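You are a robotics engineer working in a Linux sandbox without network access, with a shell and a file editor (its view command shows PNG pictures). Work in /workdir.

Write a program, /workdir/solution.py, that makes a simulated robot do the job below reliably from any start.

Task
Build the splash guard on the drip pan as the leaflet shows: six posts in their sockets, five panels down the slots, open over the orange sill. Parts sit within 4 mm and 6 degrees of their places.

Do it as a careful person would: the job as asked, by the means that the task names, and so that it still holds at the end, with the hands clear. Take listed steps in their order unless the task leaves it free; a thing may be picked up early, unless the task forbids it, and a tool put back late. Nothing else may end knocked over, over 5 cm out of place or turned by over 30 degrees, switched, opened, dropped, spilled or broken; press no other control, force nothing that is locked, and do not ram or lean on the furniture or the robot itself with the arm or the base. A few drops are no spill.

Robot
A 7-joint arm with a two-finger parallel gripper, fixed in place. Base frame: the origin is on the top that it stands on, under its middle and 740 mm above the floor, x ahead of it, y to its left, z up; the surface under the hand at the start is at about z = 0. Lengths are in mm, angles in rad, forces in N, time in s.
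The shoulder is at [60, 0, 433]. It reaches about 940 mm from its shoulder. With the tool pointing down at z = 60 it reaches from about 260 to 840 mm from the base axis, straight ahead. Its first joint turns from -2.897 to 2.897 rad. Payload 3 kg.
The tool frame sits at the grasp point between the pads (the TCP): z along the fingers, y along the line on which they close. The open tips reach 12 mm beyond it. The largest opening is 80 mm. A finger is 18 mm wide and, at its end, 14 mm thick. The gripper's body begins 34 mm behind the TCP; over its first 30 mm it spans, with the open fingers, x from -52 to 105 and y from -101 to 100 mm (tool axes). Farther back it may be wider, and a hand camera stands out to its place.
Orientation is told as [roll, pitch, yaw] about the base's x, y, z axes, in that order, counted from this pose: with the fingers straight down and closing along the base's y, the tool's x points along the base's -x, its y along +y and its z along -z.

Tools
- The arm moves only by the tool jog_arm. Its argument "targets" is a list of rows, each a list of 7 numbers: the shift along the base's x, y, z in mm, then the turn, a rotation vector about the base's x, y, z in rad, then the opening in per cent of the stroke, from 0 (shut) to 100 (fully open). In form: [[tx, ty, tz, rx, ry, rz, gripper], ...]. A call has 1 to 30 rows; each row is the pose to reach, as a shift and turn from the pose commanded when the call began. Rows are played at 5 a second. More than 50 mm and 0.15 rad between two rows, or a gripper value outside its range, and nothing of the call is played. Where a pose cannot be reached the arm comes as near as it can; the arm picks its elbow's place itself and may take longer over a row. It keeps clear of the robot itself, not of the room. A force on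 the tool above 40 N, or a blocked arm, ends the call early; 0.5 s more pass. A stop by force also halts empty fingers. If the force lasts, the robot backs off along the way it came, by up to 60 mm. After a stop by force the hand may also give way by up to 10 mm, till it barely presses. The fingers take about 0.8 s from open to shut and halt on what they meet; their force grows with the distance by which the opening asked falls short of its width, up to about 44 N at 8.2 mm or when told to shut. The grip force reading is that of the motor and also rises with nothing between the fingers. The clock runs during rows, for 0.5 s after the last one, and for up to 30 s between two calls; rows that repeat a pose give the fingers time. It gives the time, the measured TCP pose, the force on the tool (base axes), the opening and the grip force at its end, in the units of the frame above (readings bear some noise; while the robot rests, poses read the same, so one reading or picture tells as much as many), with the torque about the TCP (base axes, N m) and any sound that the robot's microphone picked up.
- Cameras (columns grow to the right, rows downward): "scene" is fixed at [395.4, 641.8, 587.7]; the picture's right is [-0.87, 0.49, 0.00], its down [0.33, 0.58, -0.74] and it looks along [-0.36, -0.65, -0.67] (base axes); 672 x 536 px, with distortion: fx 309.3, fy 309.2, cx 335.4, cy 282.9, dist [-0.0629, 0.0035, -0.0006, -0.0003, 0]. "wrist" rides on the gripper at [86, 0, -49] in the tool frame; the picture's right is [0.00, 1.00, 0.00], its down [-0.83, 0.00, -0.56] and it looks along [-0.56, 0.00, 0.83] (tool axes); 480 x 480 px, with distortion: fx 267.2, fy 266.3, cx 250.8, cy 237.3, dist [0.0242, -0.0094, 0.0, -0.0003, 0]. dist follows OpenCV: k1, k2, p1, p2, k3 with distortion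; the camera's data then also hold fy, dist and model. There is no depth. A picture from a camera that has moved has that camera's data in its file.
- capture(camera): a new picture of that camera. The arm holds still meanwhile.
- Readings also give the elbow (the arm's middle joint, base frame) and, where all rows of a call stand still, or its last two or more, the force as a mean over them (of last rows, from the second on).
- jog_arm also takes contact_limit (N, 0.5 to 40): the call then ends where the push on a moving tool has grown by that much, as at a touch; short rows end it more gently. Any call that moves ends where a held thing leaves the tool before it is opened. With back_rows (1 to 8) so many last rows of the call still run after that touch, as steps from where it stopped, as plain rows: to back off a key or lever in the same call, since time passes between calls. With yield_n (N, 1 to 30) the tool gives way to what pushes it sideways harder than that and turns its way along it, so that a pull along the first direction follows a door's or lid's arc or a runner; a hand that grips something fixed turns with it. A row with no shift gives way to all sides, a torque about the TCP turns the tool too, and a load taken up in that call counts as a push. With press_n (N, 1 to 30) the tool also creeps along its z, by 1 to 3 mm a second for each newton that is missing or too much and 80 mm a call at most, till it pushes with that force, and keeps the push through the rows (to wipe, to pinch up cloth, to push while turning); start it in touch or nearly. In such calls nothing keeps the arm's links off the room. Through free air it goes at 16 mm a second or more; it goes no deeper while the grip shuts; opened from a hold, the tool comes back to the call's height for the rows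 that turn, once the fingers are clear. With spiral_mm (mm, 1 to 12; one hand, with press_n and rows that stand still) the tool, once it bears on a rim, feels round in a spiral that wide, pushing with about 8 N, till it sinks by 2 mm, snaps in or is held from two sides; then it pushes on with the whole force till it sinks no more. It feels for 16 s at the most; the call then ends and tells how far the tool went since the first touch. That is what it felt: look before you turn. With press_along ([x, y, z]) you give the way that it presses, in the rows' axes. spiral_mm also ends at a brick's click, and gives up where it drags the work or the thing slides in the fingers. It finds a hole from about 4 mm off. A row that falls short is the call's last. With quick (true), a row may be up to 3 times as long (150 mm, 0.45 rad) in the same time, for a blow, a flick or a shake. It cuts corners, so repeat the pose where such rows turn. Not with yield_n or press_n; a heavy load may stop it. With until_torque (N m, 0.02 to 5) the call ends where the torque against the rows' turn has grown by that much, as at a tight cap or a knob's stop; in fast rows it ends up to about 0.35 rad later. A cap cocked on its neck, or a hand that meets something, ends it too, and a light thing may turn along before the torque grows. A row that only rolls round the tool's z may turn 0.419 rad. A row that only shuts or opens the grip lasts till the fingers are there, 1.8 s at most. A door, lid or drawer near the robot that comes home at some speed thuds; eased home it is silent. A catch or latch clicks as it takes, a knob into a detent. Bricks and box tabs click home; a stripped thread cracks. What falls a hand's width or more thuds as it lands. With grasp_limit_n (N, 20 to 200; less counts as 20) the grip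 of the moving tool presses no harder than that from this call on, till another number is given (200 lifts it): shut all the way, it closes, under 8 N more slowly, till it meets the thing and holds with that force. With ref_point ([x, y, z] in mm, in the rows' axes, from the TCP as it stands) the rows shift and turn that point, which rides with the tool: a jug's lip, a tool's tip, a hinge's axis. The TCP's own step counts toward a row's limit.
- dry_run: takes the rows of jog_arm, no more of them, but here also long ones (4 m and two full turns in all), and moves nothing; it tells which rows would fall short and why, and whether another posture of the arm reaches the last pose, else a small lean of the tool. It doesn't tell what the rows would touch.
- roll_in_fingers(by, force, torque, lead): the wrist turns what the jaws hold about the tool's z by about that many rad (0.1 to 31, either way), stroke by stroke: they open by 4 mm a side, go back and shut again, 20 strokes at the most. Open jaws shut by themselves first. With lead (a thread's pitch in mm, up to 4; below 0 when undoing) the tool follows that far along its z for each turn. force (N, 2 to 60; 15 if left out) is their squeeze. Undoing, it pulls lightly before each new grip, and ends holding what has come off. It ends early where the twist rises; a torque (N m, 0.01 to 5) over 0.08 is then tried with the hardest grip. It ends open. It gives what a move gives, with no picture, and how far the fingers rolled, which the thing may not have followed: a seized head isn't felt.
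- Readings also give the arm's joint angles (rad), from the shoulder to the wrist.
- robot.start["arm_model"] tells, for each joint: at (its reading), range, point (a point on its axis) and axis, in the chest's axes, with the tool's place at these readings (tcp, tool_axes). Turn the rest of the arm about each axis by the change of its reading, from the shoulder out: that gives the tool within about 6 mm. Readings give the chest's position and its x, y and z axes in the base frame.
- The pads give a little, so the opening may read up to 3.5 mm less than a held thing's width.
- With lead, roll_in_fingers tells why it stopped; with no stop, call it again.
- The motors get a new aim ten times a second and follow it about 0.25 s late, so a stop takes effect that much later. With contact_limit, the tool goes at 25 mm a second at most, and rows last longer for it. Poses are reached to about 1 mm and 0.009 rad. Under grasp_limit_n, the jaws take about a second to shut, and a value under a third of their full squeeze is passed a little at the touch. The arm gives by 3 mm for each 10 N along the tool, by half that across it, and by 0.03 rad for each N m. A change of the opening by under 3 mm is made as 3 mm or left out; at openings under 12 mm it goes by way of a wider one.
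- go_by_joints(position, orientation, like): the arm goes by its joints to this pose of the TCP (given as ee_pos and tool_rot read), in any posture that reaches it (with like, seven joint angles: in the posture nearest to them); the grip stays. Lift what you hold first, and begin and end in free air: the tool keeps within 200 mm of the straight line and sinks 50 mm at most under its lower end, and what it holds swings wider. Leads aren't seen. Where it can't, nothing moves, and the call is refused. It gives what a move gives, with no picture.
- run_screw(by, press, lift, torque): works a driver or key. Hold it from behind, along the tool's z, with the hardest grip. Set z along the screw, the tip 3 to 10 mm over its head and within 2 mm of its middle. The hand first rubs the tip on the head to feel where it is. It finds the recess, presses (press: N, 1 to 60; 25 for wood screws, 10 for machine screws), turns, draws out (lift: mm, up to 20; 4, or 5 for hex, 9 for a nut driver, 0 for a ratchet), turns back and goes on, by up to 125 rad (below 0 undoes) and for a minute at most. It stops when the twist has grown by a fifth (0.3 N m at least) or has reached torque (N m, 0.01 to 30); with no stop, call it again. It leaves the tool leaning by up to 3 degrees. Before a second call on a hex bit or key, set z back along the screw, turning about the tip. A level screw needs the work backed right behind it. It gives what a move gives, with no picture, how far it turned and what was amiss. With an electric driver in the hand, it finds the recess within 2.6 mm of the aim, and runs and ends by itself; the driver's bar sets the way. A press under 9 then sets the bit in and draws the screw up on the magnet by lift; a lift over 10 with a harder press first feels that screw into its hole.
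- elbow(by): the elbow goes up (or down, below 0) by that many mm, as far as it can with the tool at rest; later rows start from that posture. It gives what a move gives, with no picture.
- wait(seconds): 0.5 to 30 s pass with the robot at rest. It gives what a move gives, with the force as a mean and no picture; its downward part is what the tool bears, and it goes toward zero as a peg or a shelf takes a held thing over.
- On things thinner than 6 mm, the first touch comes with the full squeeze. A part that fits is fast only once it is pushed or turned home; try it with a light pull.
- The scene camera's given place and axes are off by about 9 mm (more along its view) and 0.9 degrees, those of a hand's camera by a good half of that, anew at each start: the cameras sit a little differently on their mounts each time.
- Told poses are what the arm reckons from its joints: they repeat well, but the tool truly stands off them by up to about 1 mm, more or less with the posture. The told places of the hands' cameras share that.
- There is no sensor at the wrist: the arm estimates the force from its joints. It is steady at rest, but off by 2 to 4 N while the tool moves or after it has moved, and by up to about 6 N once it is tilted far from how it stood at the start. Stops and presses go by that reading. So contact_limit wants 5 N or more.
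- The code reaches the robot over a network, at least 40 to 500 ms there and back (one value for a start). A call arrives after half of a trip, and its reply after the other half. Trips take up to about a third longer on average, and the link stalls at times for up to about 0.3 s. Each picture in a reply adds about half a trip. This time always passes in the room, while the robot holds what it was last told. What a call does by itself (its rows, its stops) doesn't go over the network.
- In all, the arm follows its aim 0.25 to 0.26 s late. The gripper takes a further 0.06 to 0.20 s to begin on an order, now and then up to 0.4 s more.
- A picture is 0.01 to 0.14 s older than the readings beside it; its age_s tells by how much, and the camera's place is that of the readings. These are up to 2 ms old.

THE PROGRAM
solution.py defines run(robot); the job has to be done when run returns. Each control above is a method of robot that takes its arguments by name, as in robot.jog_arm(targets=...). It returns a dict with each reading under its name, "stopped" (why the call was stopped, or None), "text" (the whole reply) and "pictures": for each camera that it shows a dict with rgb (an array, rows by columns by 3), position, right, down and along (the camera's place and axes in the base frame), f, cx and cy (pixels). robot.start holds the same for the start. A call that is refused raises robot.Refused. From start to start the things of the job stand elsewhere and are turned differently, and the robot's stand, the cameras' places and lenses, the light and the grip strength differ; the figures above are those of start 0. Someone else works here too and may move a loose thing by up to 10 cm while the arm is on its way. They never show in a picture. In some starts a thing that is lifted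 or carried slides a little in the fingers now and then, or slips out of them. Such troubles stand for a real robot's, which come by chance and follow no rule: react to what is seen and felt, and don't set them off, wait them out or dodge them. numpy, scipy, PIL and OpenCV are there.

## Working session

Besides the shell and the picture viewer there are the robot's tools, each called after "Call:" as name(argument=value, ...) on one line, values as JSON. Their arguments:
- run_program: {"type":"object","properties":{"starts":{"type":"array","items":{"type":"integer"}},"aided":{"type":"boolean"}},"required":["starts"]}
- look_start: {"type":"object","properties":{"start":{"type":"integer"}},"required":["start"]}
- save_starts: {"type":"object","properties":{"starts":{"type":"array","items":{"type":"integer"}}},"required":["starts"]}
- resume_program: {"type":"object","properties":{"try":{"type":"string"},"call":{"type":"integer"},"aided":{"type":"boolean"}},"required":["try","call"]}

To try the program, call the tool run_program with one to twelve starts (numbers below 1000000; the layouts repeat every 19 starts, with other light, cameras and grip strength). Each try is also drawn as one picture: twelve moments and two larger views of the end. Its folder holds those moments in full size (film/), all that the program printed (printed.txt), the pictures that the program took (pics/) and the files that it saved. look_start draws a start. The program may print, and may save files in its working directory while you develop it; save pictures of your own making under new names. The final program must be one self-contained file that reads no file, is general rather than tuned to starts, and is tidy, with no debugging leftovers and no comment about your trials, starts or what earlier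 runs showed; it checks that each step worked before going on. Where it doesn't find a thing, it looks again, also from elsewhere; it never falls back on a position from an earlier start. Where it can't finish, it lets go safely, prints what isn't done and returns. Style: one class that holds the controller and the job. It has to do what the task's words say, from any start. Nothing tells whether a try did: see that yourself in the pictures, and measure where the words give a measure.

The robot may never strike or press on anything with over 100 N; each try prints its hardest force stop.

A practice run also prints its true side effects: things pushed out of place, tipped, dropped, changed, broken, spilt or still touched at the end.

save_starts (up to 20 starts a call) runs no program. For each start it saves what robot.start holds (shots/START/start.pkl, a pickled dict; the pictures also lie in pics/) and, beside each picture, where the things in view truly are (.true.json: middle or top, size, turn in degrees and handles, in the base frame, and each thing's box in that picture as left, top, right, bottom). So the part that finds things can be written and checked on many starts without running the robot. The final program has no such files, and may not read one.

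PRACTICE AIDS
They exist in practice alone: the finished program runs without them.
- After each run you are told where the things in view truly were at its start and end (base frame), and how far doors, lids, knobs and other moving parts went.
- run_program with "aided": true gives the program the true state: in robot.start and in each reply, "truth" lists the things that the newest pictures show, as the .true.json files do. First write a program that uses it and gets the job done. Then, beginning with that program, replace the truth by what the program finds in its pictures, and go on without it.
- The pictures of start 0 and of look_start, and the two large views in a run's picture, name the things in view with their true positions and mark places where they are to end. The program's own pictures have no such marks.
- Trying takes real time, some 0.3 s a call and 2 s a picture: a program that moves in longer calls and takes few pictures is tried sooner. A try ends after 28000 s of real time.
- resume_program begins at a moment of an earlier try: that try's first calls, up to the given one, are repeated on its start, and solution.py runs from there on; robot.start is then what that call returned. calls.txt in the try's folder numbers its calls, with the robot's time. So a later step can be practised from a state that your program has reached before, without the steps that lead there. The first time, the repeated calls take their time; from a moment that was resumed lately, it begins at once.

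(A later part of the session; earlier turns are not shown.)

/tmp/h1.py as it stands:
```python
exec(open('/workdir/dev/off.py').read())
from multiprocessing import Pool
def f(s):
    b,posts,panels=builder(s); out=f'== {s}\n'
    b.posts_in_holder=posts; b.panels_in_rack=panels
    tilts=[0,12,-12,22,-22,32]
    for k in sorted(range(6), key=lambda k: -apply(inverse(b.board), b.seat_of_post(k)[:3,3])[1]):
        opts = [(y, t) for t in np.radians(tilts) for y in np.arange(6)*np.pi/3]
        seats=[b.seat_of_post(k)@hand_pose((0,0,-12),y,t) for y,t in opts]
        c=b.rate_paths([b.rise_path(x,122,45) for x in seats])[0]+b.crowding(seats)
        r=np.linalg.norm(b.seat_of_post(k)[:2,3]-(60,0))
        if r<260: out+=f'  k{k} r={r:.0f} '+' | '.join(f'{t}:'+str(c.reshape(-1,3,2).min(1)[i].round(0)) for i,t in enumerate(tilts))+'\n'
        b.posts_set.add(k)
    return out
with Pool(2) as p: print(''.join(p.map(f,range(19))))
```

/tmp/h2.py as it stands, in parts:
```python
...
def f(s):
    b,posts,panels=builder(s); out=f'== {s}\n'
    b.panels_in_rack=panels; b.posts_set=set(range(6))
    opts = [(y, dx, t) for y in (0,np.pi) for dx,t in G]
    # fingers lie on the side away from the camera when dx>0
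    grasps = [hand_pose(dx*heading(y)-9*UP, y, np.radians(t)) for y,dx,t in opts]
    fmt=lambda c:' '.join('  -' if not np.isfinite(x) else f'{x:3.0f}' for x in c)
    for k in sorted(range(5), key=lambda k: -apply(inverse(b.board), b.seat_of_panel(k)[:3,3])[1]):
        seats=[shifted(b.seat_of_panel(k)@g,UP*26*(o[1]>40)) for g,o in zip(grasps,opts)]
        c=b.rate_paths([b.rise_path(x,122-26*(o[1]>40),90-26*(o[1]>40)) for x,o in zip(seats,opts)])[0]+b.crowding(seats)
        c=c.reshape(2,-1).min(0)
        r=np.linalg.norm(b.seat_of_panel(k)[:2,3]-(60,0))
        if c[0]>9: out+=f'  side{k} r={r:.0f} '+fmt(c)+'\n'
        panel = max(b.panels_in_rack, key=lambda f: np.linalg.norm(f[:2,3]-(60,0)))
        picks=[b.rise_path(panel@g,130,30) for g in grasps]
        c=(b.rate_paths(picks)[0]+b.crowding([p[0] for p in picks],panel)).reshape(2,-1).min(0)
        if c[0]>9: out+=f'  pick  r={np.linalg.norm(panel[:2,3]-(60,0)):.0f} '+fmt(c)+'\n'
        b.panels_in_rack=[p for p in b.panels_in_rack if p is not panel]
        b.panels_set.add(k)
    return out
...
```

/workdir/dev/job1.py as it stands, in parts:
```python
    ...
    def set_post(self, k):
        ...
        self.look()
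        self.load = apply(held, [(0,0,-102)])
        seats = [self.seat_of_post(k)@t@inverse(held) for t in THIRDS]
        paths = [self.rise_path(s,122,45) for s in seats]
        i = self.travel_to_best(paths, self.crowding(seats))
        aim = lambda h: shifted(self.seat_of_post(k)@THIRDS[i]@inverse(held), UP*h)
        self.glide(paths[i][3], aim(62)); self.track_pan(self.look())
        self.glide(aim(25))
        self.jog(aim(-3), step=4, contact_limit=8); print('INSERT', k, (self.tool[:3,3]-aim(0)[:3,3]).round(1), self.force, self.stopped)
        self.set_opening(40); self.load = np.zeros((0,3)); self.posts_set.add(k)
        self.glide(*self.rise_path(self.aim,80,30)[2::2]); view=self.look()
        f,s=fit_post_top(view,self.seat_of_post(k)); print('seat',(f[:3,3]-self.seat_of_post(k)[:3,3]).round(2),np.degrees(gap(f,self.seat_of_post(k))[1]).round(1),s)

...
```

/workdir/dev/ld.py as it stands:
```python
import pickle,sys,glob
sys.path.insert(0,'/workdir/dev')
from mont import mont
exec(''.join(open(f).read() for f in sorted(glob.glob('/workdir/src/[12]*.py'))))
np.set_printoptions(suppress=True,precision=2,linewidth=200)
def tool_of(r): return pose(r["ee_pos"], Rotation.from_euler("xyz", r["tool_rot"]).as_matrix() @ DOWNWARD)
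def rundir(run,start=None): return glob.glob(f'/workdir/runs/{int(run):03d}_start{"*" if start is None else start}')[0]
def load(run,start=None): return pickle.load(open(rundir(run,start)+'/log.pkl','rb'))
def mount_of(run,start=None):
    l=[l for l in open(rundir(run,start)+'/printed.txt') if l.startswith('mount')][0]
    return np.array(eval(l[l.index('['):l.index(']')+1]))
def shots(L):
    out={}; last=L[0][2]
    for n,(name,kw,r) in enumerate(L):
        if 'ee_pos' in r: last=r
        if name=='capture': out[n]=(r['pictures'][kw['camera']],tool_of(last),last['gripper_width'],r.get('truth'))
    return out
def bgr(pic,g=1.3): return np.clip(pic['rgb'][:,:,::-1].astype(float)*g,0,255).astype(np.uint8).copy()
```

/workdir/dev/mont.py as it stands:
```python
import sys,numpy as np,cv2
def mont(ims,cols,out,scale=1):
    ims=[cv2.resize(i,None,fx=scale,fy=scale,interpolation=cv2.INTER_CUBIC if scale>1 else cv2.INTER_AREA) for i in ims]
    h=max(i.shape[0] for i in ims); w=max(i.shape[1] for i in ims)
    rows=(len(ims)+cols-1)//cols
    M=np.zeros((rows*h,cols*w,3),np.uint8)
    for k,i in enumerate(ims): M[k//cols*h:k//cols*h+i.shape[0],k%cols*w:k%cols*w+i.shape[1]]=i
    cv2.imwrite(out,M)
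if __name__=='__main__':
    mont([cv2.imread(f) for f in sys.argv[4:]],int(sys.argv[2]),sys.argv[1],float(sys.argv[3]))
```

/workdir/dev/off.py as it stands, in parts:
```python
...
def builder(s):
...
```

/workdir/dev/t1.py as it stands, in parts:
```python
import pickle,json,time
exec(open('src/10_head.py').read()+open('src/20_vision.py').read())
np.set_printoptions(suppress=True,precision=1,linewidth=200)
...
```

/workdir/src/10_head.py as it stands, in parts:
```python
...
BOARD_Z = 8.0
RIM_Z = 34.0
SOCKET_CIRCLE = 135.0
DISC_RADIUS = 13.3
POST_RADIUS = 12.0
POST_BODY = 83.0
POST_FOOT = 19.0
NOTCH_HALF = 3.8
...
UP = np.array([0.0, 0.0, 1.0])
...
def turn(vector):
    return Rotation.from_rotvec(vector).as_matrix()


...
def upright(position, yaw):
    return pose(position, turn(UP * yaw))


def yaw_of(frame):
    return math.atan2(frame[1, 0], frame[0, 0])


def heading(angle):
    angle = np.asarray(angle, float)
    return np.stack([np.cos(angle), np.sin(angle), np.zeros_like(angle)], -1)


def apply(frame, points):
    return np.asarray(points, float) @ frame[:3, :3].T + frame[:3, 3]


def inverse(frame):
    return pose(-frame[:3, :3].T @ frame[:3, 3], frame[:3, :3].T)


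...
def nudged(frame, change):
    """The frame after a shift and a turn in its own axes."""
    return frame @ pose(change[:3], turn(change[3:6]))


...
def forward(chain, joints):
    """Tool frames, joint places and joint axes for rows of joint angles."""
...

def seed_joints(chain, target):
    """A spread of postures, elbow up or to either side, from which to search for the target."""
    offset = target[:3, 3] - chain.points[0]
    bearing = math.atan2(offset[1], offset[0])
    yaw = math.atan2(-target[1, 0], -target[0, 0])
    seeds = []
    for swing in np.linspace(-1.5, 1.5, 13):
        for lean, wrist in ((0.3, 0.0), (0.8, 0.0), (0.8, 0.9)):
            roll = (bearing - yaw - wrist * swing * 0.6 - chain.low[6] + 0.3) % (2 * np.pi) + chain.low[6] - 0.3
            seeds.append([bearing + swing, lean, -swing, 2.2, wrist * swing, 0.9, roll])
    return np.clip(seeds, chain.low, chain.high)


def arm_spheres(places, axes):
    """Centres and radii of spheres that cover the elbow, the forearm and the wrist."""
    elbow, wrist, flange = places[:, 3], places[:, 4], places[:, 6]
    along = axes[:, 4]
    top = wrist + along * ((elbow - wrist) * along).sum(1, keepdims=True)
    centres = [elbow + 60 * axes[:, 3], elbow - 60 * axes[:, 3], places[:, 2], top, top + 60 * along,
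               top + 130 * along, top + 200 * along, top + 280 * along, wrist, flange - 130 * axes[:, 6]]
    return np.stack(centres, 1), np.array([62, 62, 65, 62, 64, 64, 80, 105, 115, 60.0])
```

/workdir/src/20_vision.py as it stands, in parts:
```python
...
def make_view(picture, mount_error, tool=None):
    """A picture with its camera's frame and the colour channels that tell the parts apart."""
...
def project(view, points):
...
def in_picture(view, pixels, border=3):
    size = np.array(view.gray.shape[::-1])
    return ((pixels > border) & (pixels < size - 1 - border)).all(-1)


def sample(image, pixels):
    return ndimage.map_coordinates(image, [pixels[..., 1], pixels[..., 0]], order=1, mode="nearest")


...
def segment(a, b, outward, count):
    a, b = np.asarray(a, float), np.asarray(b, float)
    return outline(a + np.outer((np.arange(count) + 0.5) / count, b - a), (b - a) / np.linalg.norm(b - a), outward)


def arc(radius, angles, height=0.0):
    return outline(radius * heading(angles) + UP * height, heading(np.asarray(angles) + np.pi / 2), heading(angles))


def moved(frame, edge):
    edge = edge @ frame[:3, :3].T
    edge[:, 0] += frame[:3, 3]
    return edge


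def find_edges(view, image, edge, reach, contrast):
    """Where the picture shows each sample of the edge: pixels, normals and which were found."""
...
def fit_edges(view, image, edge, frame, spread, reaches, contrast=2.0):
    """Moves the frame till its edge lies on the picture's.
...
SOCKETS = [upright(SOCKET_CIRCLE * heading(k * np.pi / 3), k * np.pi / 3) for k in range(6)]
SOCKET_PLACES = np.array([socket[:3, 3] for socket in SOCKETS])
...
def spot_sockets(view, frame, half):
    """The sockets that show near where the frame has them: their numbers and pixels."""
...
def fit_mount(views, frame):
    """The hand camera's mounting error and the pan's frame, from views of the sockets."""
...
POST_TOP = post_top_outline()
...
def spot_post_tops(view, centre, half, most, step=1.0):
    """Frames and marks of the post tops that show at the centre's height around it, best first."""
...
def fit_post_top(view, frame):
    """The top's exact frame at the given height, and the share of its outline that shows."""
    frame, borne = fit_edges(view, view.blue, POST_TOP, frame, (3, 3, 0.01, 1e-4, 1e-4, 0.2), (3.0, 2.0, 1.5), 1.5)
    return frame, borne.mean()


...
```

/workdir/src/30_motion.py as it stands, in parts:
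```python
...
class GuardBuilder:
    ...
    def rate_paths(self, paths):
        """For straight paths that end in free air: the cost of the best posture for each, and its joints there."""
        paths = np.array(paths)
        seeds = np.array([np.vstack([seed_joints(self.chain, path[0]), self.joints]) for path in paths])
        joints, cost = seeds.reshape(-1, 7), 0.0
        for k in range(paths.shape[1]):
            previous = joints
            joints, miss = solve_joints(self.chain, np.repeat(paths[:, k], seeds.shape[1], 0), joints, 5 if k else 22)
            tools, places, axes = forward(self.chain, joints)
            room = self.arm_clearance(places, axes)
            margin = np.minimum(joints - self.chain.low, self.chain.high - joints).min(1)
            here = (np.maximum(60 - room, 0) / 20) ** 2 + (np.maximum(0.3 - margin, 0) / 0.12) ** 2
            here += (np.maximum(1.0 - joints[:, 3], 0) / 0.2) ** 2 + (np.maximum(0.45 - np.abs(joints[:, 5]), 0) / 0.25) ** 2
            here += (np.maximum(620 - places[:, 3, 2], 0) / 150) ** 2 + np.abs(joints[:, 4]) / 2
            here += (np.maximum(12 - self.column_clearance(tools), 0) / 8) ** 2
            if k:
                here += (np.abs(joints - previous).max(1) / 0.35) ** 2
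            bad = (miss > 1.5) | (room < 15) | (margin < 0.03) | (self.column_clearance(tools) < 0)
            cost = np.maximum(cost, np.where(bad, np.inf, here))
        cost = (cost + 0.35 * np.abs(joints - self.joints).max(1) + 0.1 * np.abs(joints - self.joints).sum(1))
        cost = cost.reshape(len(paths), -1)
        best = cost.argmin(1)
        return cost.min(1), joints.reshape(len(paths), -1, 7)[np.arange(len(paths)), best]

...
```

```bash
cd /workdir && python3 - <<'E'
import re
s=open('src/10_head.py').read()
a=s.index('def seed_joints'); b=s.index('def arm_spheres')
s=s[:a]+'''def seed_joints(chain, target):
    """A spread of postures from which to search for the target: elbow up or aside, wrist inside or outside."""
    offset = target[:3, 3] - chain.points[0]
    bearing = math.atan2(offset[1], offset[0])
    seeds = np.array([(bearing + swing, lean, -swing, bend, twist, nod, 0.0) for swing in np.linspace(-1.5, 1.5, 9)
                      for lean, bend, twist, nod in ((0.4, 2.2, 0.0, 0.9), (0.8, 2.2, 0.9 * swing, 0.9),
                                                     (0.2, 2.7, 2.4, -0.2), (0.2, 2.7, -2.4, -0.2))])
    wanted = target[:3, 0] @ forward(chain, seeds)[0][:, :3, :3]
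    middle = (chain.low[6] + chain.high[6]) / 2
    seeds[:, 6] = (np.arctan2(wanted[:, 1], wanted[:, 0]) - middle + np.pi) % (2 * np.pi) + middle - np.pi
    return np.clip(seeds, chain.low, chain.high)


'''+s[b:]
open('src/10_head.py','w').write(s)
s=open('src/30_motion.py').read()
s=s.replace("here += (np.maximum(1.0 - joints[:, 3], 0) / 0.2) ** 2 + (np.maximum(0.45 - np.abs(joints[:, 5]), 0) / 0.25) ** 2\n","here += (np.maximum(1.0 - joints[:, 3], 0) / 0.2) ** 2\n")
open('src/30_motion.py','w').write(s)
E
sed -i 's/if c\[0\]>9:/if c[0]>5.5:/' /tmp/h2.py; python3 /tmp/h2.py | awk '/^==/{h=$0;next}{if(h)print h;h="";print}'; python3 /tmp/h1.py | awk '/^==/{h=$0;next}{if(h)print h;h="";print}'
```

```text
[(0, 0), (20, 0), (-20, 0), (34, 0), (-34, 0), (0, 15), (20, 15), (34, 15), (20, 30), (34, 30), (34, 42), (52, 20), (52, 32), (52, 44)]
== 0
  pick  r=273   6   6   6   6   6   5   4   4   5   2   3   3   2   4
  pick  r=227   7   7   7   6   8   6   6   5   3   3   6   5   7   5
== 1
  side4 r=284   6   4  12   3   6   4   4   3   -   -   -   1   1   2
  side3 r=235   7   7   7   7   7  10  13   -   -   -   -   5   3   1
  pick  r=264   6   6   6   6   6   5   7   7   7   5   4   5   3   2
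  pick  r=217   7   7   7   7   7   6   8   8   6   5   3   6   4   3
== 2
  pick  r=335   -   -   -   -   -  13  13   8   9   6   4   7   4   3
  pick  r=290   -   -   -   -   -   9   8   6   7   4   4   4   3   2
  pick  r=246   -   -   -   9   9   8   6   5   5   3   3   3   2   2
  side4 r=199   -   -  10  10   9   -   -   -   -   -   -   8   4   2
  pick  r=204   -   -   -   -   -   -   8   7   4   3   1   4   2   2
== 3
  pick  r=273   6   6   6   6   6   5   4   4   5   2   3   3   1   2
  pick  r=227   7   7   7   6   6   6   6   5   3   2   1   4   1   1
== 4
  side3 r=290   6   6   6   6   5   7   6   5   -   -   -   3   1   1
  pick  r=273   6   6   6   6   6   5   4   4   5   2   3   3   2   4
  pick  r=227   7   7   7   6   8   6   6   5   3   4   6   6   7   5
== 5
  side2 r=255  10   8   9   6   9   7   5   4   -   -   -   1   1   2
  side1 r=224   8   8   8   7   7  11  10  10   -   -   -   5   2   1
  pick  r=264   6   6   6   6   6   5   7   7   7   5   3   5   3   2
  pick  r=217   7   7   7   7   7   6   8   8   5   5   3   6   4   2
== 6
  side3 r=273   8   7   8   7   8   8   8   6   -   -   -   4   2   3
  pick  r=272   6   6   7   6   7   6   6   6   7   6   6   8   6   4
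  pick  r=225   7   7   8   7   8   7   7   6   9   7   9   9   9   7
  pick  r=178   -   -   -   -   -   -   -   8   9   6   4   7   6   -
== 7
  side3 r=271   7   7   7   7   7   9   8   7   -   -   -   4   2   1
  pick  r=273   6   6   6   6   6   5   4   4   5   2   3   3   3   3
  pick  r=227   7   7   7   6   8   6   6   5   3   5   5   7   7   5
== 8
  pick  r=284   6   6   6   6   6   5   5   5   7   4   4   4   3   3
  pick  r=239   7   6   7   7   7   6   5   5   6   3   3   4   2   4
  pick  r=195   -   9   9   8   8   7   7   6   4   3   1   5   2   4
== 9
  pick  r=284   6   6   6   6   6   6   5   5   7   5   4   4   3   2
  pick  r=239   6   7   6   7   6   6   6   5   6   3   3   4   2   2
  pick  r=195   -   9   8   8   8   8   7   6   5   4   2   5   3   2
== 10
  pick  r=264   6   6   6   6   7   6   5   5   6   3   5   4   5   3
  side4 r=279   7   6   6   5   5   6   5   4   -   -   -   1   1   1
  pick  r=216   8   8   7   7   7   7   7   7   4   4   3   5   3   4
== 11
  pick  r=284   6   6   6   6   6   5   5   5   7   4   4   4   3   6
  pick  r=239   7   6   7   7   7   6   5   5   6   3   3   4   2   4
  pick  r=195   -   9   9   8   8   7   7   6   4   3   1   5   2   1
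== 12
  pick  r=284   6   6   6   6   6   5   5   5   7   7   8   6   -   5
  pick  r=239   6   6   7   6   7   6   5   5   6   7   9   7   -   7
  pick  r=195   -   8   8   8   8   7   6   6   4   3   4   5   5   -
== 13
  pick  r=284   6   6   6   6   6   6   5   5   7   4   4   4   3   2
  pick  r=239   6   7   6   7   6   6   5   5   6   3   3   3   2   2
  pick  r=195   -   9   8   8   8   8   7   6   4   4   2   5   2   1
== 14
  pick  r=268   6   6   6   6   6   7   7   6   8   6   5   7   5   3
  pick  r=220   7   7   7   7   7   8   8   8  12   8   6   8   6   3
  side4 r=248   7   8   8   8   8   8   7   5   -   -   -   2   1   1
  pick  r=172   -   -   -   -   -   -   -   -   -   -   7   -   -   4
== 15
  pick  r=284   6   6   6   6   6   5   5   5   7   5   4   4   3   2
  pick  r=239   7   6   7   7   7   6   5   5   6   3   3   4   2   1
  pick  r=195   -   9   9   8   8   8   7   6   4   3   1   5   2   1
== 16
  pick  r=273   6   6   6   6   6   5   4   4   5   2   3   3   1   4
  pick  r=227   7   7   7   6   6   6   6   5   3   2   1   3   1   3
== 17
  pick  r=284   6   6   6   6   6   6   5   5   7   4   4   4   3   2
  pick  r=239   6   7   6   7   6   6   5   5   6   3   3   3   2   1
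  pick  r=195   -   9   8   8   8   7   6   6   4   4   1   5   2   1
== 18
  pick  r=267   6   6   6   6   6   6   5   4   5   3   3   3   2   1
  pick  r=221   7   7   7   7   7   7   6   6   3   3   1   4   2   1

== 1
  k4 r=224 0:[9. 9.] | 12:[6. 6.] | -12:[7. 8.] | 22:[4. 4.] | -22:[7. 8.] | 32:[2. 2.]
== 2
  k5 r=176 0:[inf inf] | 12:[inf inf] | -12:[inf inf] | 22:[inf inf] | -22:[inf inf] | 32:[6. 6.]
  k4 r=239 0:[7. 7.] | 12:[6. 6.] | -12:[6. 6.] | 22:[3. 4.] | -22:[5. 6.] | 32:[1. 3.]
== 5
  k2 r=201 0:[7. 7.] | 12:[7. 7.] | -12:[ 7. inf] | 22:[7. 6.] | -22:[ 9. 10.] | 32:[4. 3.]
== 10
  k5 r=245 0:[7. 7.] | 12:[5. 5.] | -12:[5. 6.] | 22:[4. 3.] | -22:[4. 4.] | 32:[2. 1.]
== 14
  k5 r=199 0:[7. 7.] | 12:[ 7. inf] | -12:[inf inf] | 22:[inf  6.] | -22:[inf inf] | 32:[5. 4.]
== 18
```

```bash
cd /workdir
cat > src/21_held.py <<'E'
def post_silhouette(eye):
    """A post's outline as seen from above and aside: its flanks, the near rim of its shoulder, the far rim of its top."""
    facing = math.atan2(eye[1], eye[0])
    grazing = math.acos(min(POST_RADIUS / np.hypot(*eye[:2]), 1.0))
    flanks = [segment(POST_RADIUS * heading(angle) - 28 * UP, POST_RADIUS * heading(angle) - (POST_BODY - 2) * UP,
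                      heading(angle), 20) for angle in (facing - grazing, facing + grazing)]
    rims = []
    for middle, height in ((facing, -POST_BODY), (facing + np.pi, 0.0)):
        angles = middle + np.linspace(-1.0, 1.0, 25)
        from_slot = np.abs((angles + np.pi / 3) % (2 * np.pi / 3) - np.pi / 3)
        rims.append(arc(POST_RADIUS, angles[from_slot > 0.42], height))
    return np.concatenate(flanks + rims)


def slides():
    """The ways in which a part may have slid between the pads, as frames in the tool's."""
    grid = np.meshgrid(np.arange(-8, 8.1, 2), np.arange(-8, 12.1, 1.0), np.radians(np.arange(-24, 24.1, 1.0)))
    x, z, angle = (values.ravel() for values in grid)
    frames = np.tile(np.eye(4), (len(x), 1, 1))
    frames[:, 0, 3], frames[:, 2, 3] = x, z
    frames[:, :3, :3] = turn(np.outer(angle, (0, 1, 0)))
    return frames


def best_slide(view, image, edge):
    """The tool's frame after the slide that lays the edge, given in the tool's frame, best on the image's."""
    frames = view.tool @ slides()
    placed = [project(view, points @ frames[:, :3, :3].transpose(0, 2, 1) + frames[:, None, :3, 3])
              for points in (edge[:, 0], edge[:, 0] + 0.1 * edge[:, 2])]
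    across = 1.5 * (placed[1] - placed[0]) / (np.linalg.norm(placed[1] - placed[0], axis=2, keepdims=True) + 1e-9)
    steps = sample(image, placed[0] - across) - sample(image, placed[0] + across)
    return frames[steps.mean(1).argmax()]


def fit_held_post(view, held):
    """The post's frame in the tool's, and the share of its outline that shows."""
    for image, spread, reaches in ((None, None, None), (-view.rgb[..., 0], (3, 1, 3, 0.01, 0.05, 1e-3), (3.0, 2.0, 1.5))):
        edge = moved(held, post_silhouette(apply(inverse(view.tool @ held), view.frame[:3, 3])))
        if image is None:
            frame = best_slide(view, cv2.GaussianBlur(view.is_blue, (0, 0), 1.0), edge)
        else:
            frame, borne = fit_edges(view, image, edge, view.tool, spread, reaches)
        held = inverse(view.tool) @ frame @ held
    return held, borne.mean()


E
cat > /tmp/t2.py <<'E'
exec(open('/workdir/dev/ld.py').read())
import time
ims=[]
for run,s in ((8,14),(8,7)):
    S=shots(load(run,s)); me=mount_of(run,s)
    H=[np.array(eval(l[9:])).reshape(4,4) for l in open(rundir(run,s)+'/printed.txt') if l.startswith('HELD post')]
    held=[n for n in S if 20<S[n][2]<26]
    for i,n in enumerate(held):
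        v=make_view(S[n][0],me,S[n][1]); h0=H[i//2]; t=time.time()
        h,sh=fit_held_post(v,h0)
        R=h0[:3,:3]@np.eye(3)
        print(s,n,'top',h[:3,3]-h0[:3,3],'foot',apply(h,(0,0,-102))-apply(h0,(0,0,-102)),'y',h[1,3].round(2),round(sh,2),round(time.time()-t,2))
        im=cv2.resize(bgr(S[n][0],1.6),None,fx=3,fy=3,interpolation=cv2.INTER_CUBIC)
        e=moved(v.tool@h,post_silhouette(apply(inverse(v.tool@h),v.frame[:3,3])))
        for p in project(v,e[:,0]): cv2.circle(im,tuple(int(x) for x in np.round(p*3+1)),1,(0,0,255),-1)
        ims.append(im[570:1380,540:960])
mont([ims[i] for i in (1,5,10,12)],4,'/tmp/m.png')
E
python3 /tmp/t2.py
```

```text
14 18 top [-1.51 -0.45  1.29] foot [ 0.91 -0.3   1.27] y -0.52 0.84 0.28
14 22 top [-0.49  0.15  4.08] foot [-3.02  0.25  4.04] y 0.09 0.84 0.18
14 35 top [ 5.49 -1.28  4.84] foot [-14.01   0.6    2.95] y -1.19 0.51 0.17
14 39 top [-0.   -0.04  4.16] foot [-2.67  0.28  4.13] y 0.05 0.85 0.16
14 52 top [-0.94  0.02  0.03] foot [1.9  0.38 1.02] y -0.04 1.0 0.16
14 56 top [ 1.44  0.14 -0.29] foot [-1.54  0.63 -1.43] y 0.07 0.81 0.16
14 69 top [ 1.83  0.26 -1.04] foot [-5.93 -0.46 -1.33] y -0.03 0.79 0.16
14 73 top [-3.53 -0.22  2.7 ] foot [-0.29 -0.21  2.65] y -0.51 0.76 0.16
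14 86 top [-2.44 -0.08 -1.24] foot [ 1.89  0.07 -0.41] y 0.54 0.94 0.16
7 18 top [-8.17  0.21  5.35] foot [-0.14  0.51  5.  ] y 0.26 0.9 0.17
7 22 top [-5.07 -0.12  1.46] foot [-9.18  0.39  1.39] y -0.06 0.64 0.16
7 35 top [ 6.16 -0.24  4.38] foot [-19.53   0.14   1.01] y -0.4 0.26 0.16
7 40 top [-4.06  0.58  4.21] foot [-0.61 -0.    4.17] y 0.42 0.78 0.16
```

View /tmp/m.png

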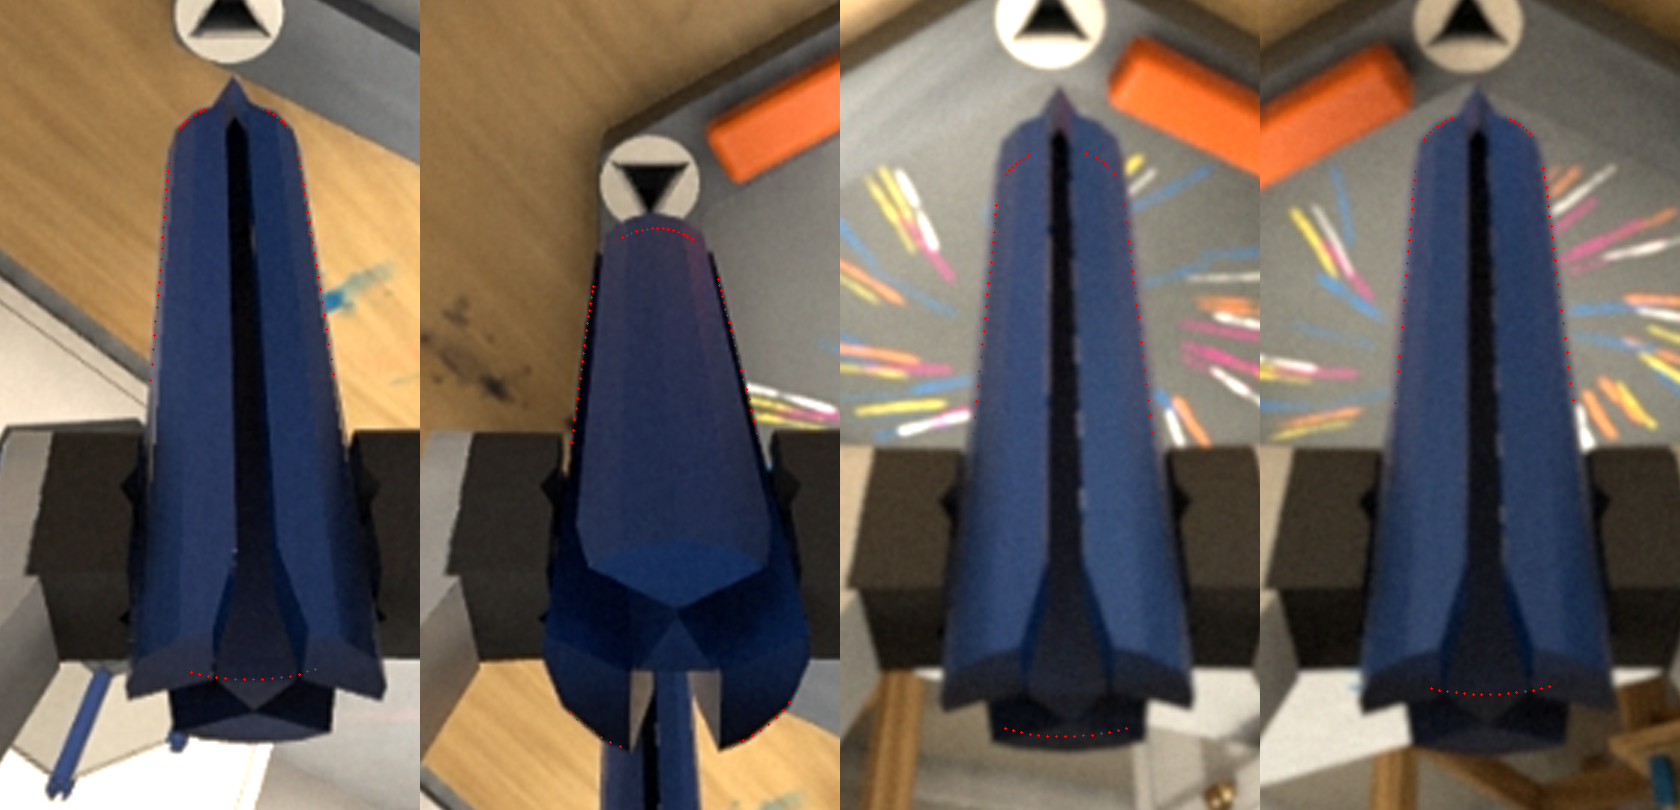

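```bash
cd /workdir && cat > src/21_held.py <<'E'
def post_silhouette(eye):
    """A post's outline as seen from above and aside: its flanks, the near rim of its shoulder, the far edges of its top."""
    facing = math.atan2(eye[1], eye[0])
    grazing = math.acos(min(POST_RADIUS / np.hypot(*eye[:2]), 1.0))
    flanks = [segment(POST_RADIUS * heading(angle) - 28 * UP, POST_RADIUS * heading(angle) - (POST_BODY - 2) * UP,
                      heading(angle), 16) for angle in (facing - grazing, facing + grazing)]
    angles = facing + np.linspace(-1.15, 1.15, 31)
    shoulder = arc(POST_RADIUS, angles[np.abs((angles + np.pi / 3) % (2 * np.pi / 3) - np.pi / 3) > 0.36], -POST_BODY)
    far = (POST_TOP[:, 2] @ heading(facing) < -0.3) & (np.linalg.norm(POST_TOP[:, 0], axis=1) > 8.5)
    return np.concatenate(flanks + [shoulder, POST_TOP[far]])


def slides():
    """The ways in which a part may have slid between the pads, as frames in the tool's, and how unlikely each is."""
    grid = np.meshgrid(np.arange(-8, 8.1, 2), np.arange(-8, 12.1, 1.0), np.radians(np.arange(-24, 24.1, 1.0)))
    x, z, angle = (values.ravel() for values in grid)
    frames = np.tile(np.eye(4), (len(x), 1, 1))
    frames[:, 0, 3], frames[:, 2, 3] = x, z
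    frames[:, :3, :3] = turn(np.outer(angle, (0, 1, 0)))
    return frames, np.linalg.norm([x / 8, z / 12, angle / 0.4], axis=0)


def best_slide(view, image, edge):
    """The tool's frame after the slide that lays the edge, given in the tool's frame, best on the image's."""
    frames, oddness = slides()
    frames = view.tool @ frames
    placed = [project(view, points @ frames[:, :3, :3].transpose(0, 2, 1) + frames[:, None, :3, 3])
              for points in (edge[:, 0], edge[:, 0] + 0.1 * edge[:, 2])]
    across = 2.0 * (placed[1] - placed[0]) / (np.linalg.norm(placed[1] - placed[0], axis=2, keepdims=True) + 1e-9)
    steps = np.tanh((sample(image, placed[0] - across) - sample(image, placed[0] + across)) / 0.4)
    return frames[(steps.mean(1) - 0.05 * oddness).argmax()]


def fit_held_post(view, held):
    """The post's frame in the tool's, and the share of its outline that shows."""
    def edge():
        return moved(held, post_silhouette(apply(inverse(view.tool @ held), view.frame[:3, 3])))

    red = view.rgb[..., 0]
    held = inverse(view.tool) @ best_slide(view, -np.log(red + 10), edge()) @ held
    frame, borne = fit_edges(view, -red, edge(), view.tool, (3, 1, 3, 0.01, 0.05, 1e-3), (3.0, 2.0, 1.5))
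    return inverse(view.tool) @ frame @ held, borne.mean()


E
python3 /tmp/t2.py
```

```text
14 18 top [ 2.74 -0.63 -2.56] foot [ 3.29 -0.37 -2.56] y -0.7 1.0 0.23
14 22 top [ 2.12 -0.02 -3.09] foot [ 2.61  0.06 -3.09] y -0.09 0.97 0.17
14 35 top [ 2.75 -0.8  -2.02] foot [ 3.32 -0.92 -2.03] y -0.71 0.8 0.15
14 39 top [ 2.57 -0.16 -3.03] foot [ 3.04  0.08 -3.03] y -0.07 0.94 0.15
14 52 top [-0.52 -0.05 -0.19] foot [2.15 0.4  0.74] y -0.11 0.91 0.17
14 56 top [-0.47  0.23 -0.4 ] foot [2.33 0.37 0.57] y 0.17 0.9 0.16
14 69 top [ 0.09  0.32 -1.16] foot [-2.01 -0.58 -1.18] y 0.03 0.75 0.17
14 73 top [ 2.67 -0.02 -3.14] foot [ 3.02 -0.47 -3.14] y -0.31 0.9 0.17
14 86 top [-1.37 -0.16 -1.65] foot [ 2.21  0.06 -0.96] y 0.47 0.86 0.16
7 18 top [-7.99  0.26  5.26] foot [-0.07  0.46  4.92] y 0.32 0.91 0.21
7 22 top [ 2.79  0.08 -3.11] foot [ 2.47  0.33 -3.11] y 0.14 0.59 0.19
7 35 top [ 3.88  0.35 -3.62] foot [ 4.29 -0.3  -3.62] y 0.19 0.9 0.19
7 40 top [ 3.94  0.03 -3.92] foot [ 3.96 -0.2  -3.92] y -0.13 0.74 0.23
```

View /tmp/m.png

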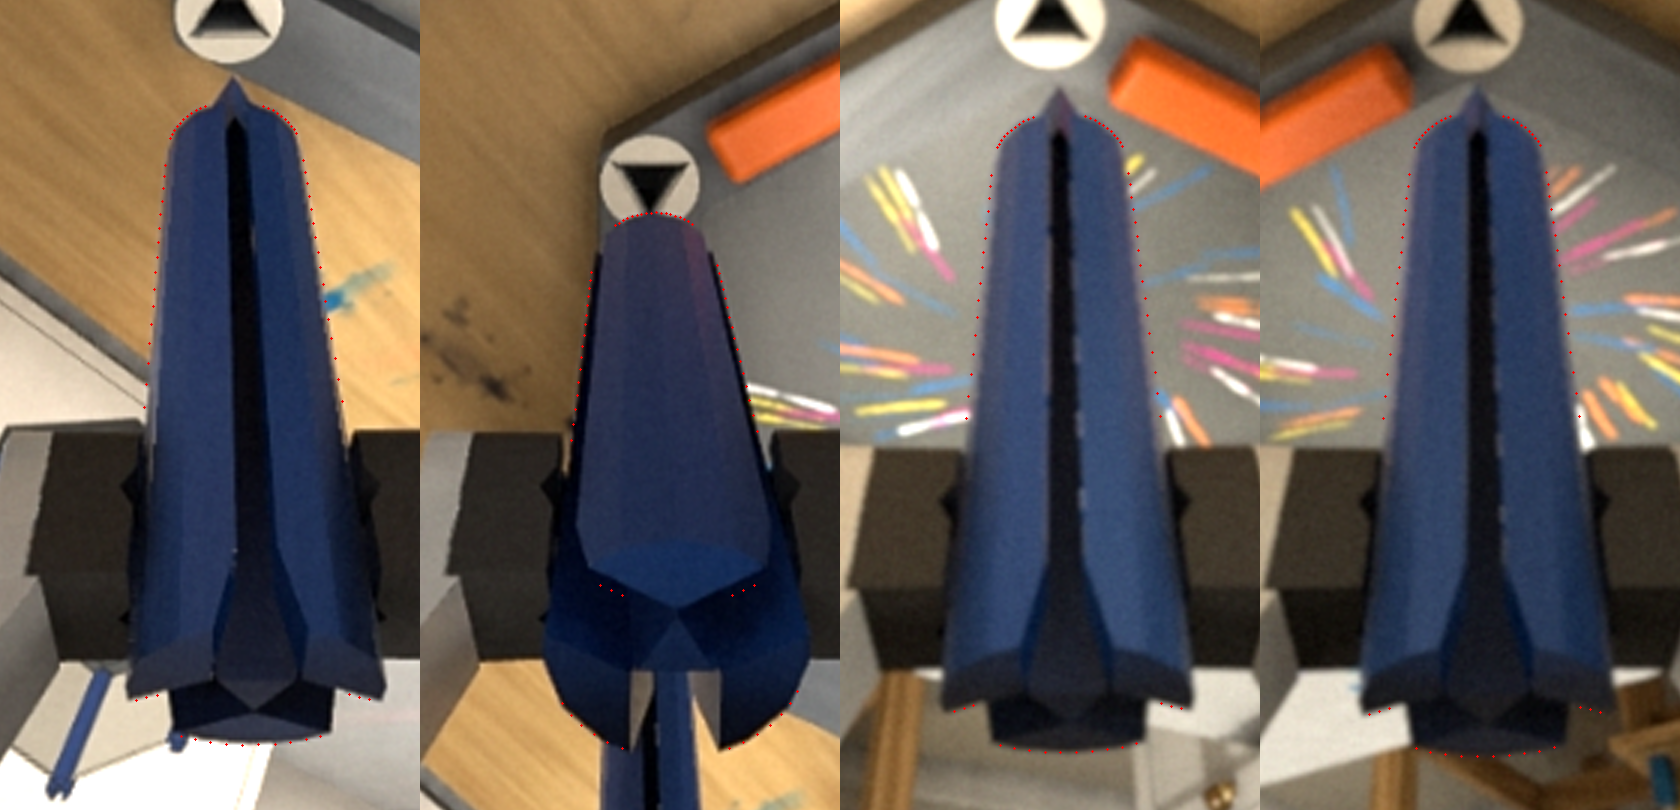

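```bash
cd /workdir && cat > /tmp/t3.py <<'E'
exec(open('/workdir/dev/ld.py').read())
ims=[]
for run,s in ((8,14),(8,7)):
    S=shots(load(run,s)); me=mount_of(run,s)
    H=[np.array(eval(l[9:])).reshape(4,4) for l in open(rundir(run,s)+'/printed.txt') if l.startswith('HELD post')]
    held=[n for n in S if 20<S[n][2]<26]
    for i,n in enumerate(held):
        v=make_view(S[n][0],me,S[n][1]); h=H[i//2].copy(); h[1,3]=0
        e0=post_silhouette(apply(inverse(v.tool@h),v.frame[:3,3])); e=moved(v.tool@h,e0)
        px,nr,found=find_edges(v,-v.rgb[...,0],e,5,2)
        off=((px-project(v,e[:,0]))*nr).sum(1); z=e0[:,0,2]
        fl=(z<-1)&(z>-82.5)
        mm=lambda m: np.median(off[m&found]).round(2)
        idx=np.arange(len(z))
        print(s,n,'flank upper',((mm(idx<6)+mm((idx>=16)&(idx<22)))/2).round(2),'lower',((mm((idx>=10)&(idx<16))+mm((idx>=26)&(idx<32)))/2).round(2),'shoulder',mm(z<-82.5),'top',mm(z>-1), np.round(off[z<-82.5],1)[::2])
        im=cv2.resize(bgr(S[n][0],1.6),None,fx=3,fy=3,interpolation=cv2.INTER_CUBIC)
        for p in project(v,e[:,0]): cv2.circle(im,tuple(int(x) for x in np.round(p*3+1)),1,(0,0,255),-1)
        ims.append(im[570:1380,540:960])
mont([ims[i] for i in (1,5,8,10)],4,'/tmp/m.png')
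E
python3 /tmp/t3.py
```

```text
14 18 flank upper 0.05 lower 0.1 shoulder 1.51 top 4.87 [-0.2  0.8  0.9  1.2  1.6  2.   2.2  1.8  1.7  1.4  0.8]
14 22 flank upper 0.05 lower 0.05 shoulder 0.38 top 0.28 [ 0.1  0.5  0.4  0.7  0.4  0.3  0.6  0.1  0.1  0.1 -0.6]
14 35 flank upper -0.11 lower -0.02 shoulder 1.62 top 3.15 [-0.9  0.3  0.6  1.1  1.7  0.3  0.8  4.7  4.3  3.3  1.7]
14 39 flank upper 0.21 lower 0.11 shoulder 0.98 top -0.51 [ 0.8  1.1  1.1  1.5  1.4  1.   1.   0.4  0.5 -0.1 -0.6]
14 52 flank upper -0.05 lower -0.03 shoulder 2.18 top 0.15 [1.6 1.8 2.5 2.2 2.6 2.3 2.4 2.  1.8]
14 56 flank upper 0.08 lower 0.08 shoulder 2.29 top 0.97 [-4.   2.5  2.6  2.4  2.4  2.3  2.4  2.2  2.1]
14 69 flank upper -0.3 lower -0.69 shoulder 1.12 top 4.3 [-1.5 -5.9 -4.5 -2.  -0.3  1.5  1.5  1.3  1.1  1.1  0.3]
14 73 flank upper -0.39 lower -0.13 shoulder 0.76 top 0.78 [-0.8 -0.   0.1  0.4  0.8  1.2  1.4  1.4  1.1  1.4  0.7]
14 86 flank upper -0.54 lower -0.46 shoulder 0.34 top 4.01 [ 1.4  1.8  0.5  0.3  0.4 -0.1  0.1  0.8  0.9]
7 18 flank upper -0.69 lower -0.51 shoulder 1.27 top 0.59 [ 0.8  1.3  1.7  1.6  1.8  1.9  1.2  1.1  0.5  0.5 -0.2]
7 22 flank upper -1.67 lower -1.01 shoulder 0.55 top 1.75 [ 0.2  1.   0.7  0.9  1.1  0.9  0.5  0.5 -0.  -0.1 -0.7]
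7 35 flank upper -0.44 lower -0.12 shoulder 1.64 top -0.2 [-0.4  0.3  1.   1.1  1.8  1.7  2.5  2.3  1.9  1.9  1.1]
7 40 flank upper -0.57 lower -0.32 shoulder 1.51 top 1.37 [-0.4  0.4  1.   1.1  2.   1.7  1.9  2.1  1.5  1.6  0.9]
```

View /tmp/m.png

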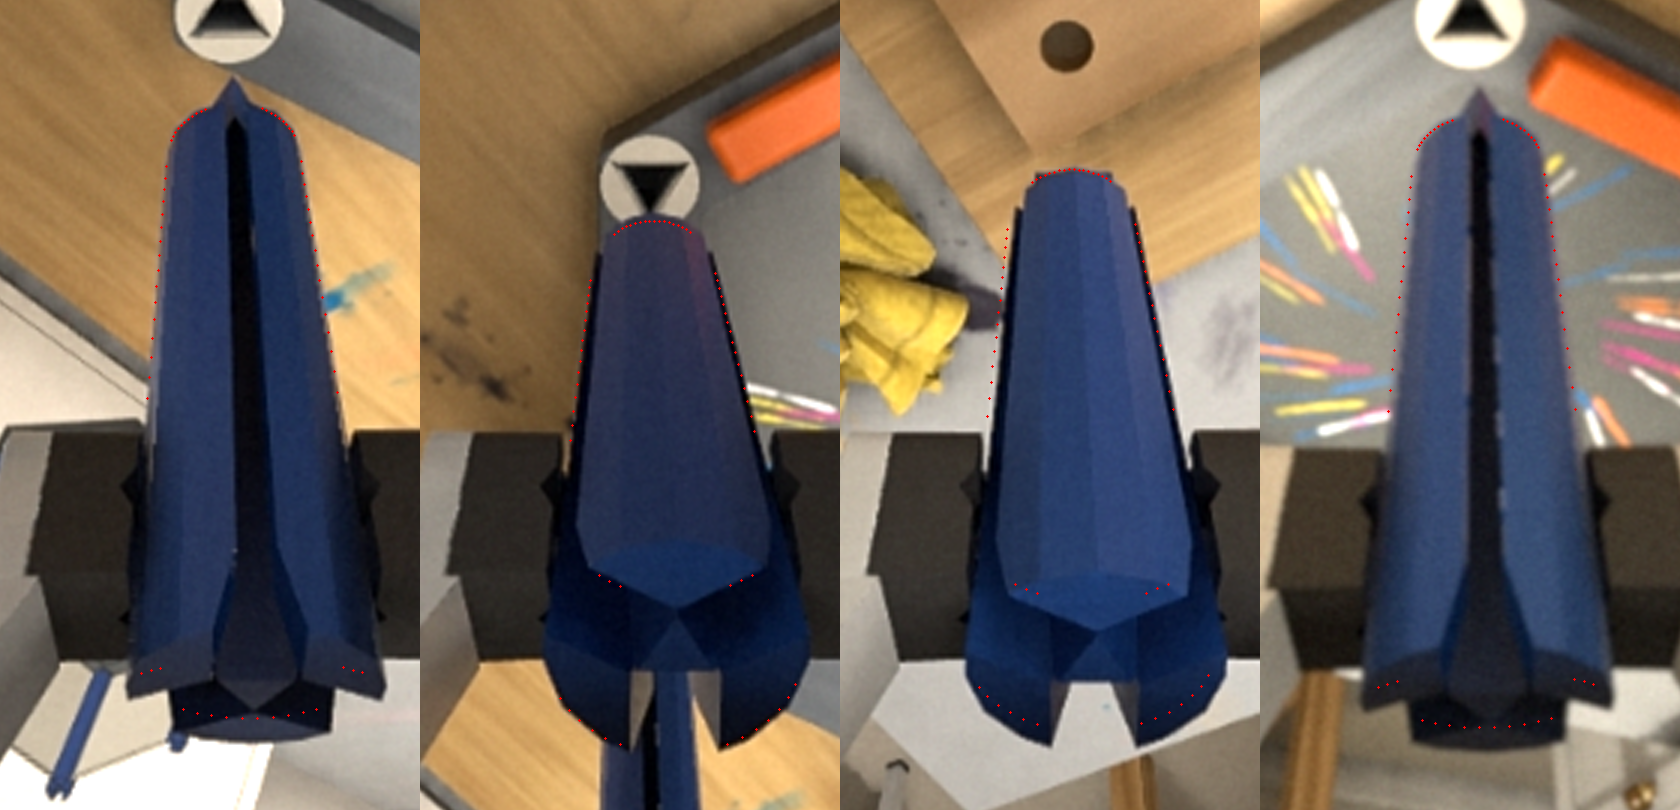

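```bash
cd /workdir && cat > /tmp/ba.py <<'E'
exec(open('/workdir/dev/ld.py').read())
for run,s in ((8,14),(8,7)):
    L=load(run,s); S=shots(L); me=mount_of(run,s)
    l=[l for l in open(rundir(run,s)+'/printed.txt') if l.startswith('mount')][0]
    w=l[l.index(']')+1:].replace('[','').replace(']','').split(); pan=upright([float(x) for x in w[:3]],np.radians(float(w[3])))
    T0=[t for t in L[0][2]['truth'] if 'post' in t['name']] if 0 else None
    board={14:upright((458,13,0),np.radians(-135)),7:upright((433,-315,0),np.pi)}[s]
    P=[apply(board,(x,y,111)) for y in (-50,40) for x in (-370,-305,-240)]
    obs=[]; dobs=[]; first_insert=[n for n,x in enumerate(L) if x[1].get('contact_limit')][0]
    for n,(pic,tool,w,tr) in S.items():
        v=make_view(pic,me,tool)
        for j,p in enumerate(P):
            if not in_picture(v,project(v,p),25) or np.linalg.norm(v.frame[:3,3]-p)>330: continue
            sp=spot_post_tops(v,p,6,1)
            if sp and sp[0][1]>0.7:
                f,sh=fit_post_top(v,sp[0][0])
                if sh>0.8: obs.append((v,j,project(v,f[:3,3]),n))
        if n<first_insert:
            ks,_=spot_sockets(v,pan,6)
            for k in ks:
                f,b=fit_edges(v,v.gray,arc(DISC_RADIUS,np.arange(32)*np.pi/16),pan@SOCKETS[k],(3,3,.01,1e-4,1e-4,1e-4),(3,2,1.5),3)
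                if b.mean()>0.8: dobs.append((v,k,project(v,f[:3,3]),n))
    print(s,len(obs),len(dobs))
    for free_top in (0,1):
        def res(x):
            out=[]
            for v,j,px,n in obs:
                v.frame=nudged(v.told,x[:6]); out.append(project(v,np.r_[P[j][:2]+x[6+2*j:8+2*j],111+x[23]*free_top])-px)
            pn=upright(pan[:3,3]+x[18:21],yaw_of(pan)+x[21])
            for v,k,px,n in dobs:
                v.frame=nudged(v.told,x[:6]); out.append(project(v,apply(pn,SOCKET_PLACES[k]*(1+x[22]/135)))-px)
            return np.r_[np.concatenate(out),x*1e-3]
        r=least_squares(res,np.r_[me,np.zeros(18)],loss='soft_l1',f_scale=.5); x=r.x
        cov=np.linalg.inv(r.jac.T@r.jac)*0.5**2
        print(' mount',x[:3],x[3:6]*1e3,'was',me[:3],me[3:]*1e3,'\n  rimz',(34+x[20]).round(2),'radius',(135+x[22]).round(2),'top',(111+x[23]).round(2),'rms',r.fun.std().round(2),'sd',np.sqrt(np.diag(cov))[[0,1,2,20,22,23]],'posts',x[6:18])
E
python3 /tmp/ba.py
```

```text
14 31 22
 mount [-3.94 -0.07  3.81] [-1.7  -1.81  4.37] was [-4.43  0.44  2.02] [-3.5  0.3  3.9] 
  rimz 32.25 radius 134.92 top 111.0 rms 0.16 sd [  0.25   0.23   0.2    0.35   0.17 500.  ] posts [-0.67  0.35 -0.69  0.4  -0.65  0.24 -0.74  0.61 -0.51  0.6  -0.48  0.5 ]
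 mount [-3.85  0.08  3.4 ] [-2.17 -1.93  4.1 ] was [-4.43  0.44  2.02] [-3.5  0.3  3.9] 
  rimz 32.73 radius 134.9 top 111.5 rms 0.16 sd [0.27 0.29 0.53 0.68 0.18 0.6 ] posts [-0.77  0.35 -0.77  0.37 -0.71  0.15 -0.85  0.64 -0.61  0.63 -0.53  0.46]
7 18 34
 mount [-2.02 -3.54  2.08] [-3.1   1.61  3.48] was [-0.73 -2.69  0.09] [-4.8 -5.4 11.6] 
  rimz 31.6 radius 135.1 top 111.0 rms 0.16 sd [  0.36   0.23   0.25   0.36   0.17 500.  ] posts [0.61 0.16 0.4  0.05 0.61 0.01 0.36 0.04 0.43 0.08 0.38 0.1 ]
 mount [ -2.1   13.83 -23.46] [-2.9   1.83  3.58] was [-0.73 -2.69  0.09] [-4.8 -5.4 11.6] 
  rimz 62.41 radius 135.13 top 141.82 rms 0.15 sd [ 0.37 20.94 30.8  37.13  0.18 37.16] posts [0.64 0.19 0.41 0.1  0.71 0.04 0.38 0.05 0.44 0.09 0.42 0.07]
```

```bash
cd /workdir && sed -i 's/^RIM_Z = 34.0/RIM_Z = 32.0/; s/^POST_BODY = 83.0/POST_BODY = 85.0/; s/^POST_FOOT = 19.0/POST_FOOT = 17.0/' src/10_head.py && cat > /tmp/t2.py <<'E'
exec(open('/workdir/dev/ld.py').read())
import time
ims=[]
for run,s in ((8,14),(8,7)):
    L=load(run,s); S=shots(L); N=list(S)
    l=[l for l in open(rundir(run,s)+'/printed.txt') if l.startswith('mount')][0]
    w=l[l.index(']')+1:].replace('[','').replace(']','').split(); pan=upright([float(w[0]),float(w[1]),32],np.radians(float(w[3])))
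    me,pan=fit_mount([make_view(S[n][0],np.zeros(6),S[n][1]) for n in N[:5]],pan); print(me[:3],me[3:]*1e3,pan[:3,3])
    H=[np.array(eval(l[9:])).reshape(4,4) for l in open(rundir(run,s)+'/printed.txt') if l.startswith('HELD post')]
    held=[n for n in S if 20<S[n][2]<26]
    for i,n in enumerate(held):
        if i%2==0:
            m=N[N.index(n)-1]; tool=tool_of(L[m+1][2]); v=make_view(S[m][0],me,S[m][1]); f,_=fit_post_top(v,tool@H[i//2]); h0=inverse(tool)@f
        v=make_view(S[n][0],me,S[n][1]);  t=time.time()
        h,sh=fit_held_post(v,h0)
        print(s,n,'top',h[:3,3]-h0[:3,3],'foot',apply(h,(0,0,-102))-apply(h0,(0,0,-102)),'y',h[1,3].round(2),round(sh,2),round(time.time()-t,2))
E
python3 /tmp/t2.py
```

```text
[-3.56 -0.47  3.72] [-2.77 -2.67  4.06] [383.24  72.91  32.  ]
14 18 top [ 0.15 -0.43 -0.05] foot [-0.27 -0.4  -0.05] y -0.0 1.0 0.23
14 22 top [-0.56  0.17 -0.56] foot [-0.92  0.04 -0.56] y 0.6 0.97 0.16
14 35 top [ 0.31 -0.44  0.38] foot [-0.07 -0.91  0.38] y 0.03 0.79 0.17
14 39 top [ 0.09  0.18 -0.57] foot [-0.57  0.16 -0.57] y 0.66 0.94 0.19
14 52 top [-2.08  0.22  1.44] foot [-0.51  0.46  2.  ] y 0.52 0.91 0.21
14 56 top [-1.46  0.46  1.05] foot [-0.08  0.43  1.54] y 0.77 0.88 0.19
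14 69 top [-1.43  0.49  0.68] foot [-3.04 -0.46  0.67] y 0.52 0.75 0.2
14 73 top [-0.08  0.23 -0.64] foot [-0.4  -0.33 -0.64] y 0.26 0.93 0.2
14 86 top [-2.74  0.09  0.17] foot [-0.81  0.14  0.56] y 1.09 0.84 0.17
[-1.45 -3.43  1.83] [-3.47  0.07  2.37] [ 401.4  -184.61   32.  ]
7 18 top [-10.69   0.4    7.83] foot [-4.05  0.51  7.59] y 0.59 0.93 0.17
7 22 top [ 0.23 -0.   -0.85] foot [-0.58  0.29 -0.85] y 0.18 0.67 0.16
7 35 top [ 1.06  0.3  -1.14] foot [ 0.82 -0.27 -1.14] y 0.23 0.96 0.16
7 40 top [ 1.35  0.22 -1.58] foot [ 0.8  -0.06 -1.59] y 0.15 0.81 0.15
```

```bash
cd /workdir && cat >> /tmp/t2.py <<'E'
        im=cv2.resize(bgr(S[n][0],2.0),None,fx=3,fy=3,interpolation=cv2.INTER_CUBIC)
        e=moved(v.tool@h,post_silhouette(apply(inverse(v.tool@h),v.frame[:3,3])))
        for p in project(v,e[:,0]): cv2.circle(im,tuple(int(x) for x in np.round(p*3+1)),1,(0,0,255),-1)
        ims.append(im[570:1380,540:960])
mont([ims[i] for i in (6,8,9,2)],4,'/tmp/m.png')
E
python3 /tmp/t2.py >/dev/null
```

```text
(no output)
```

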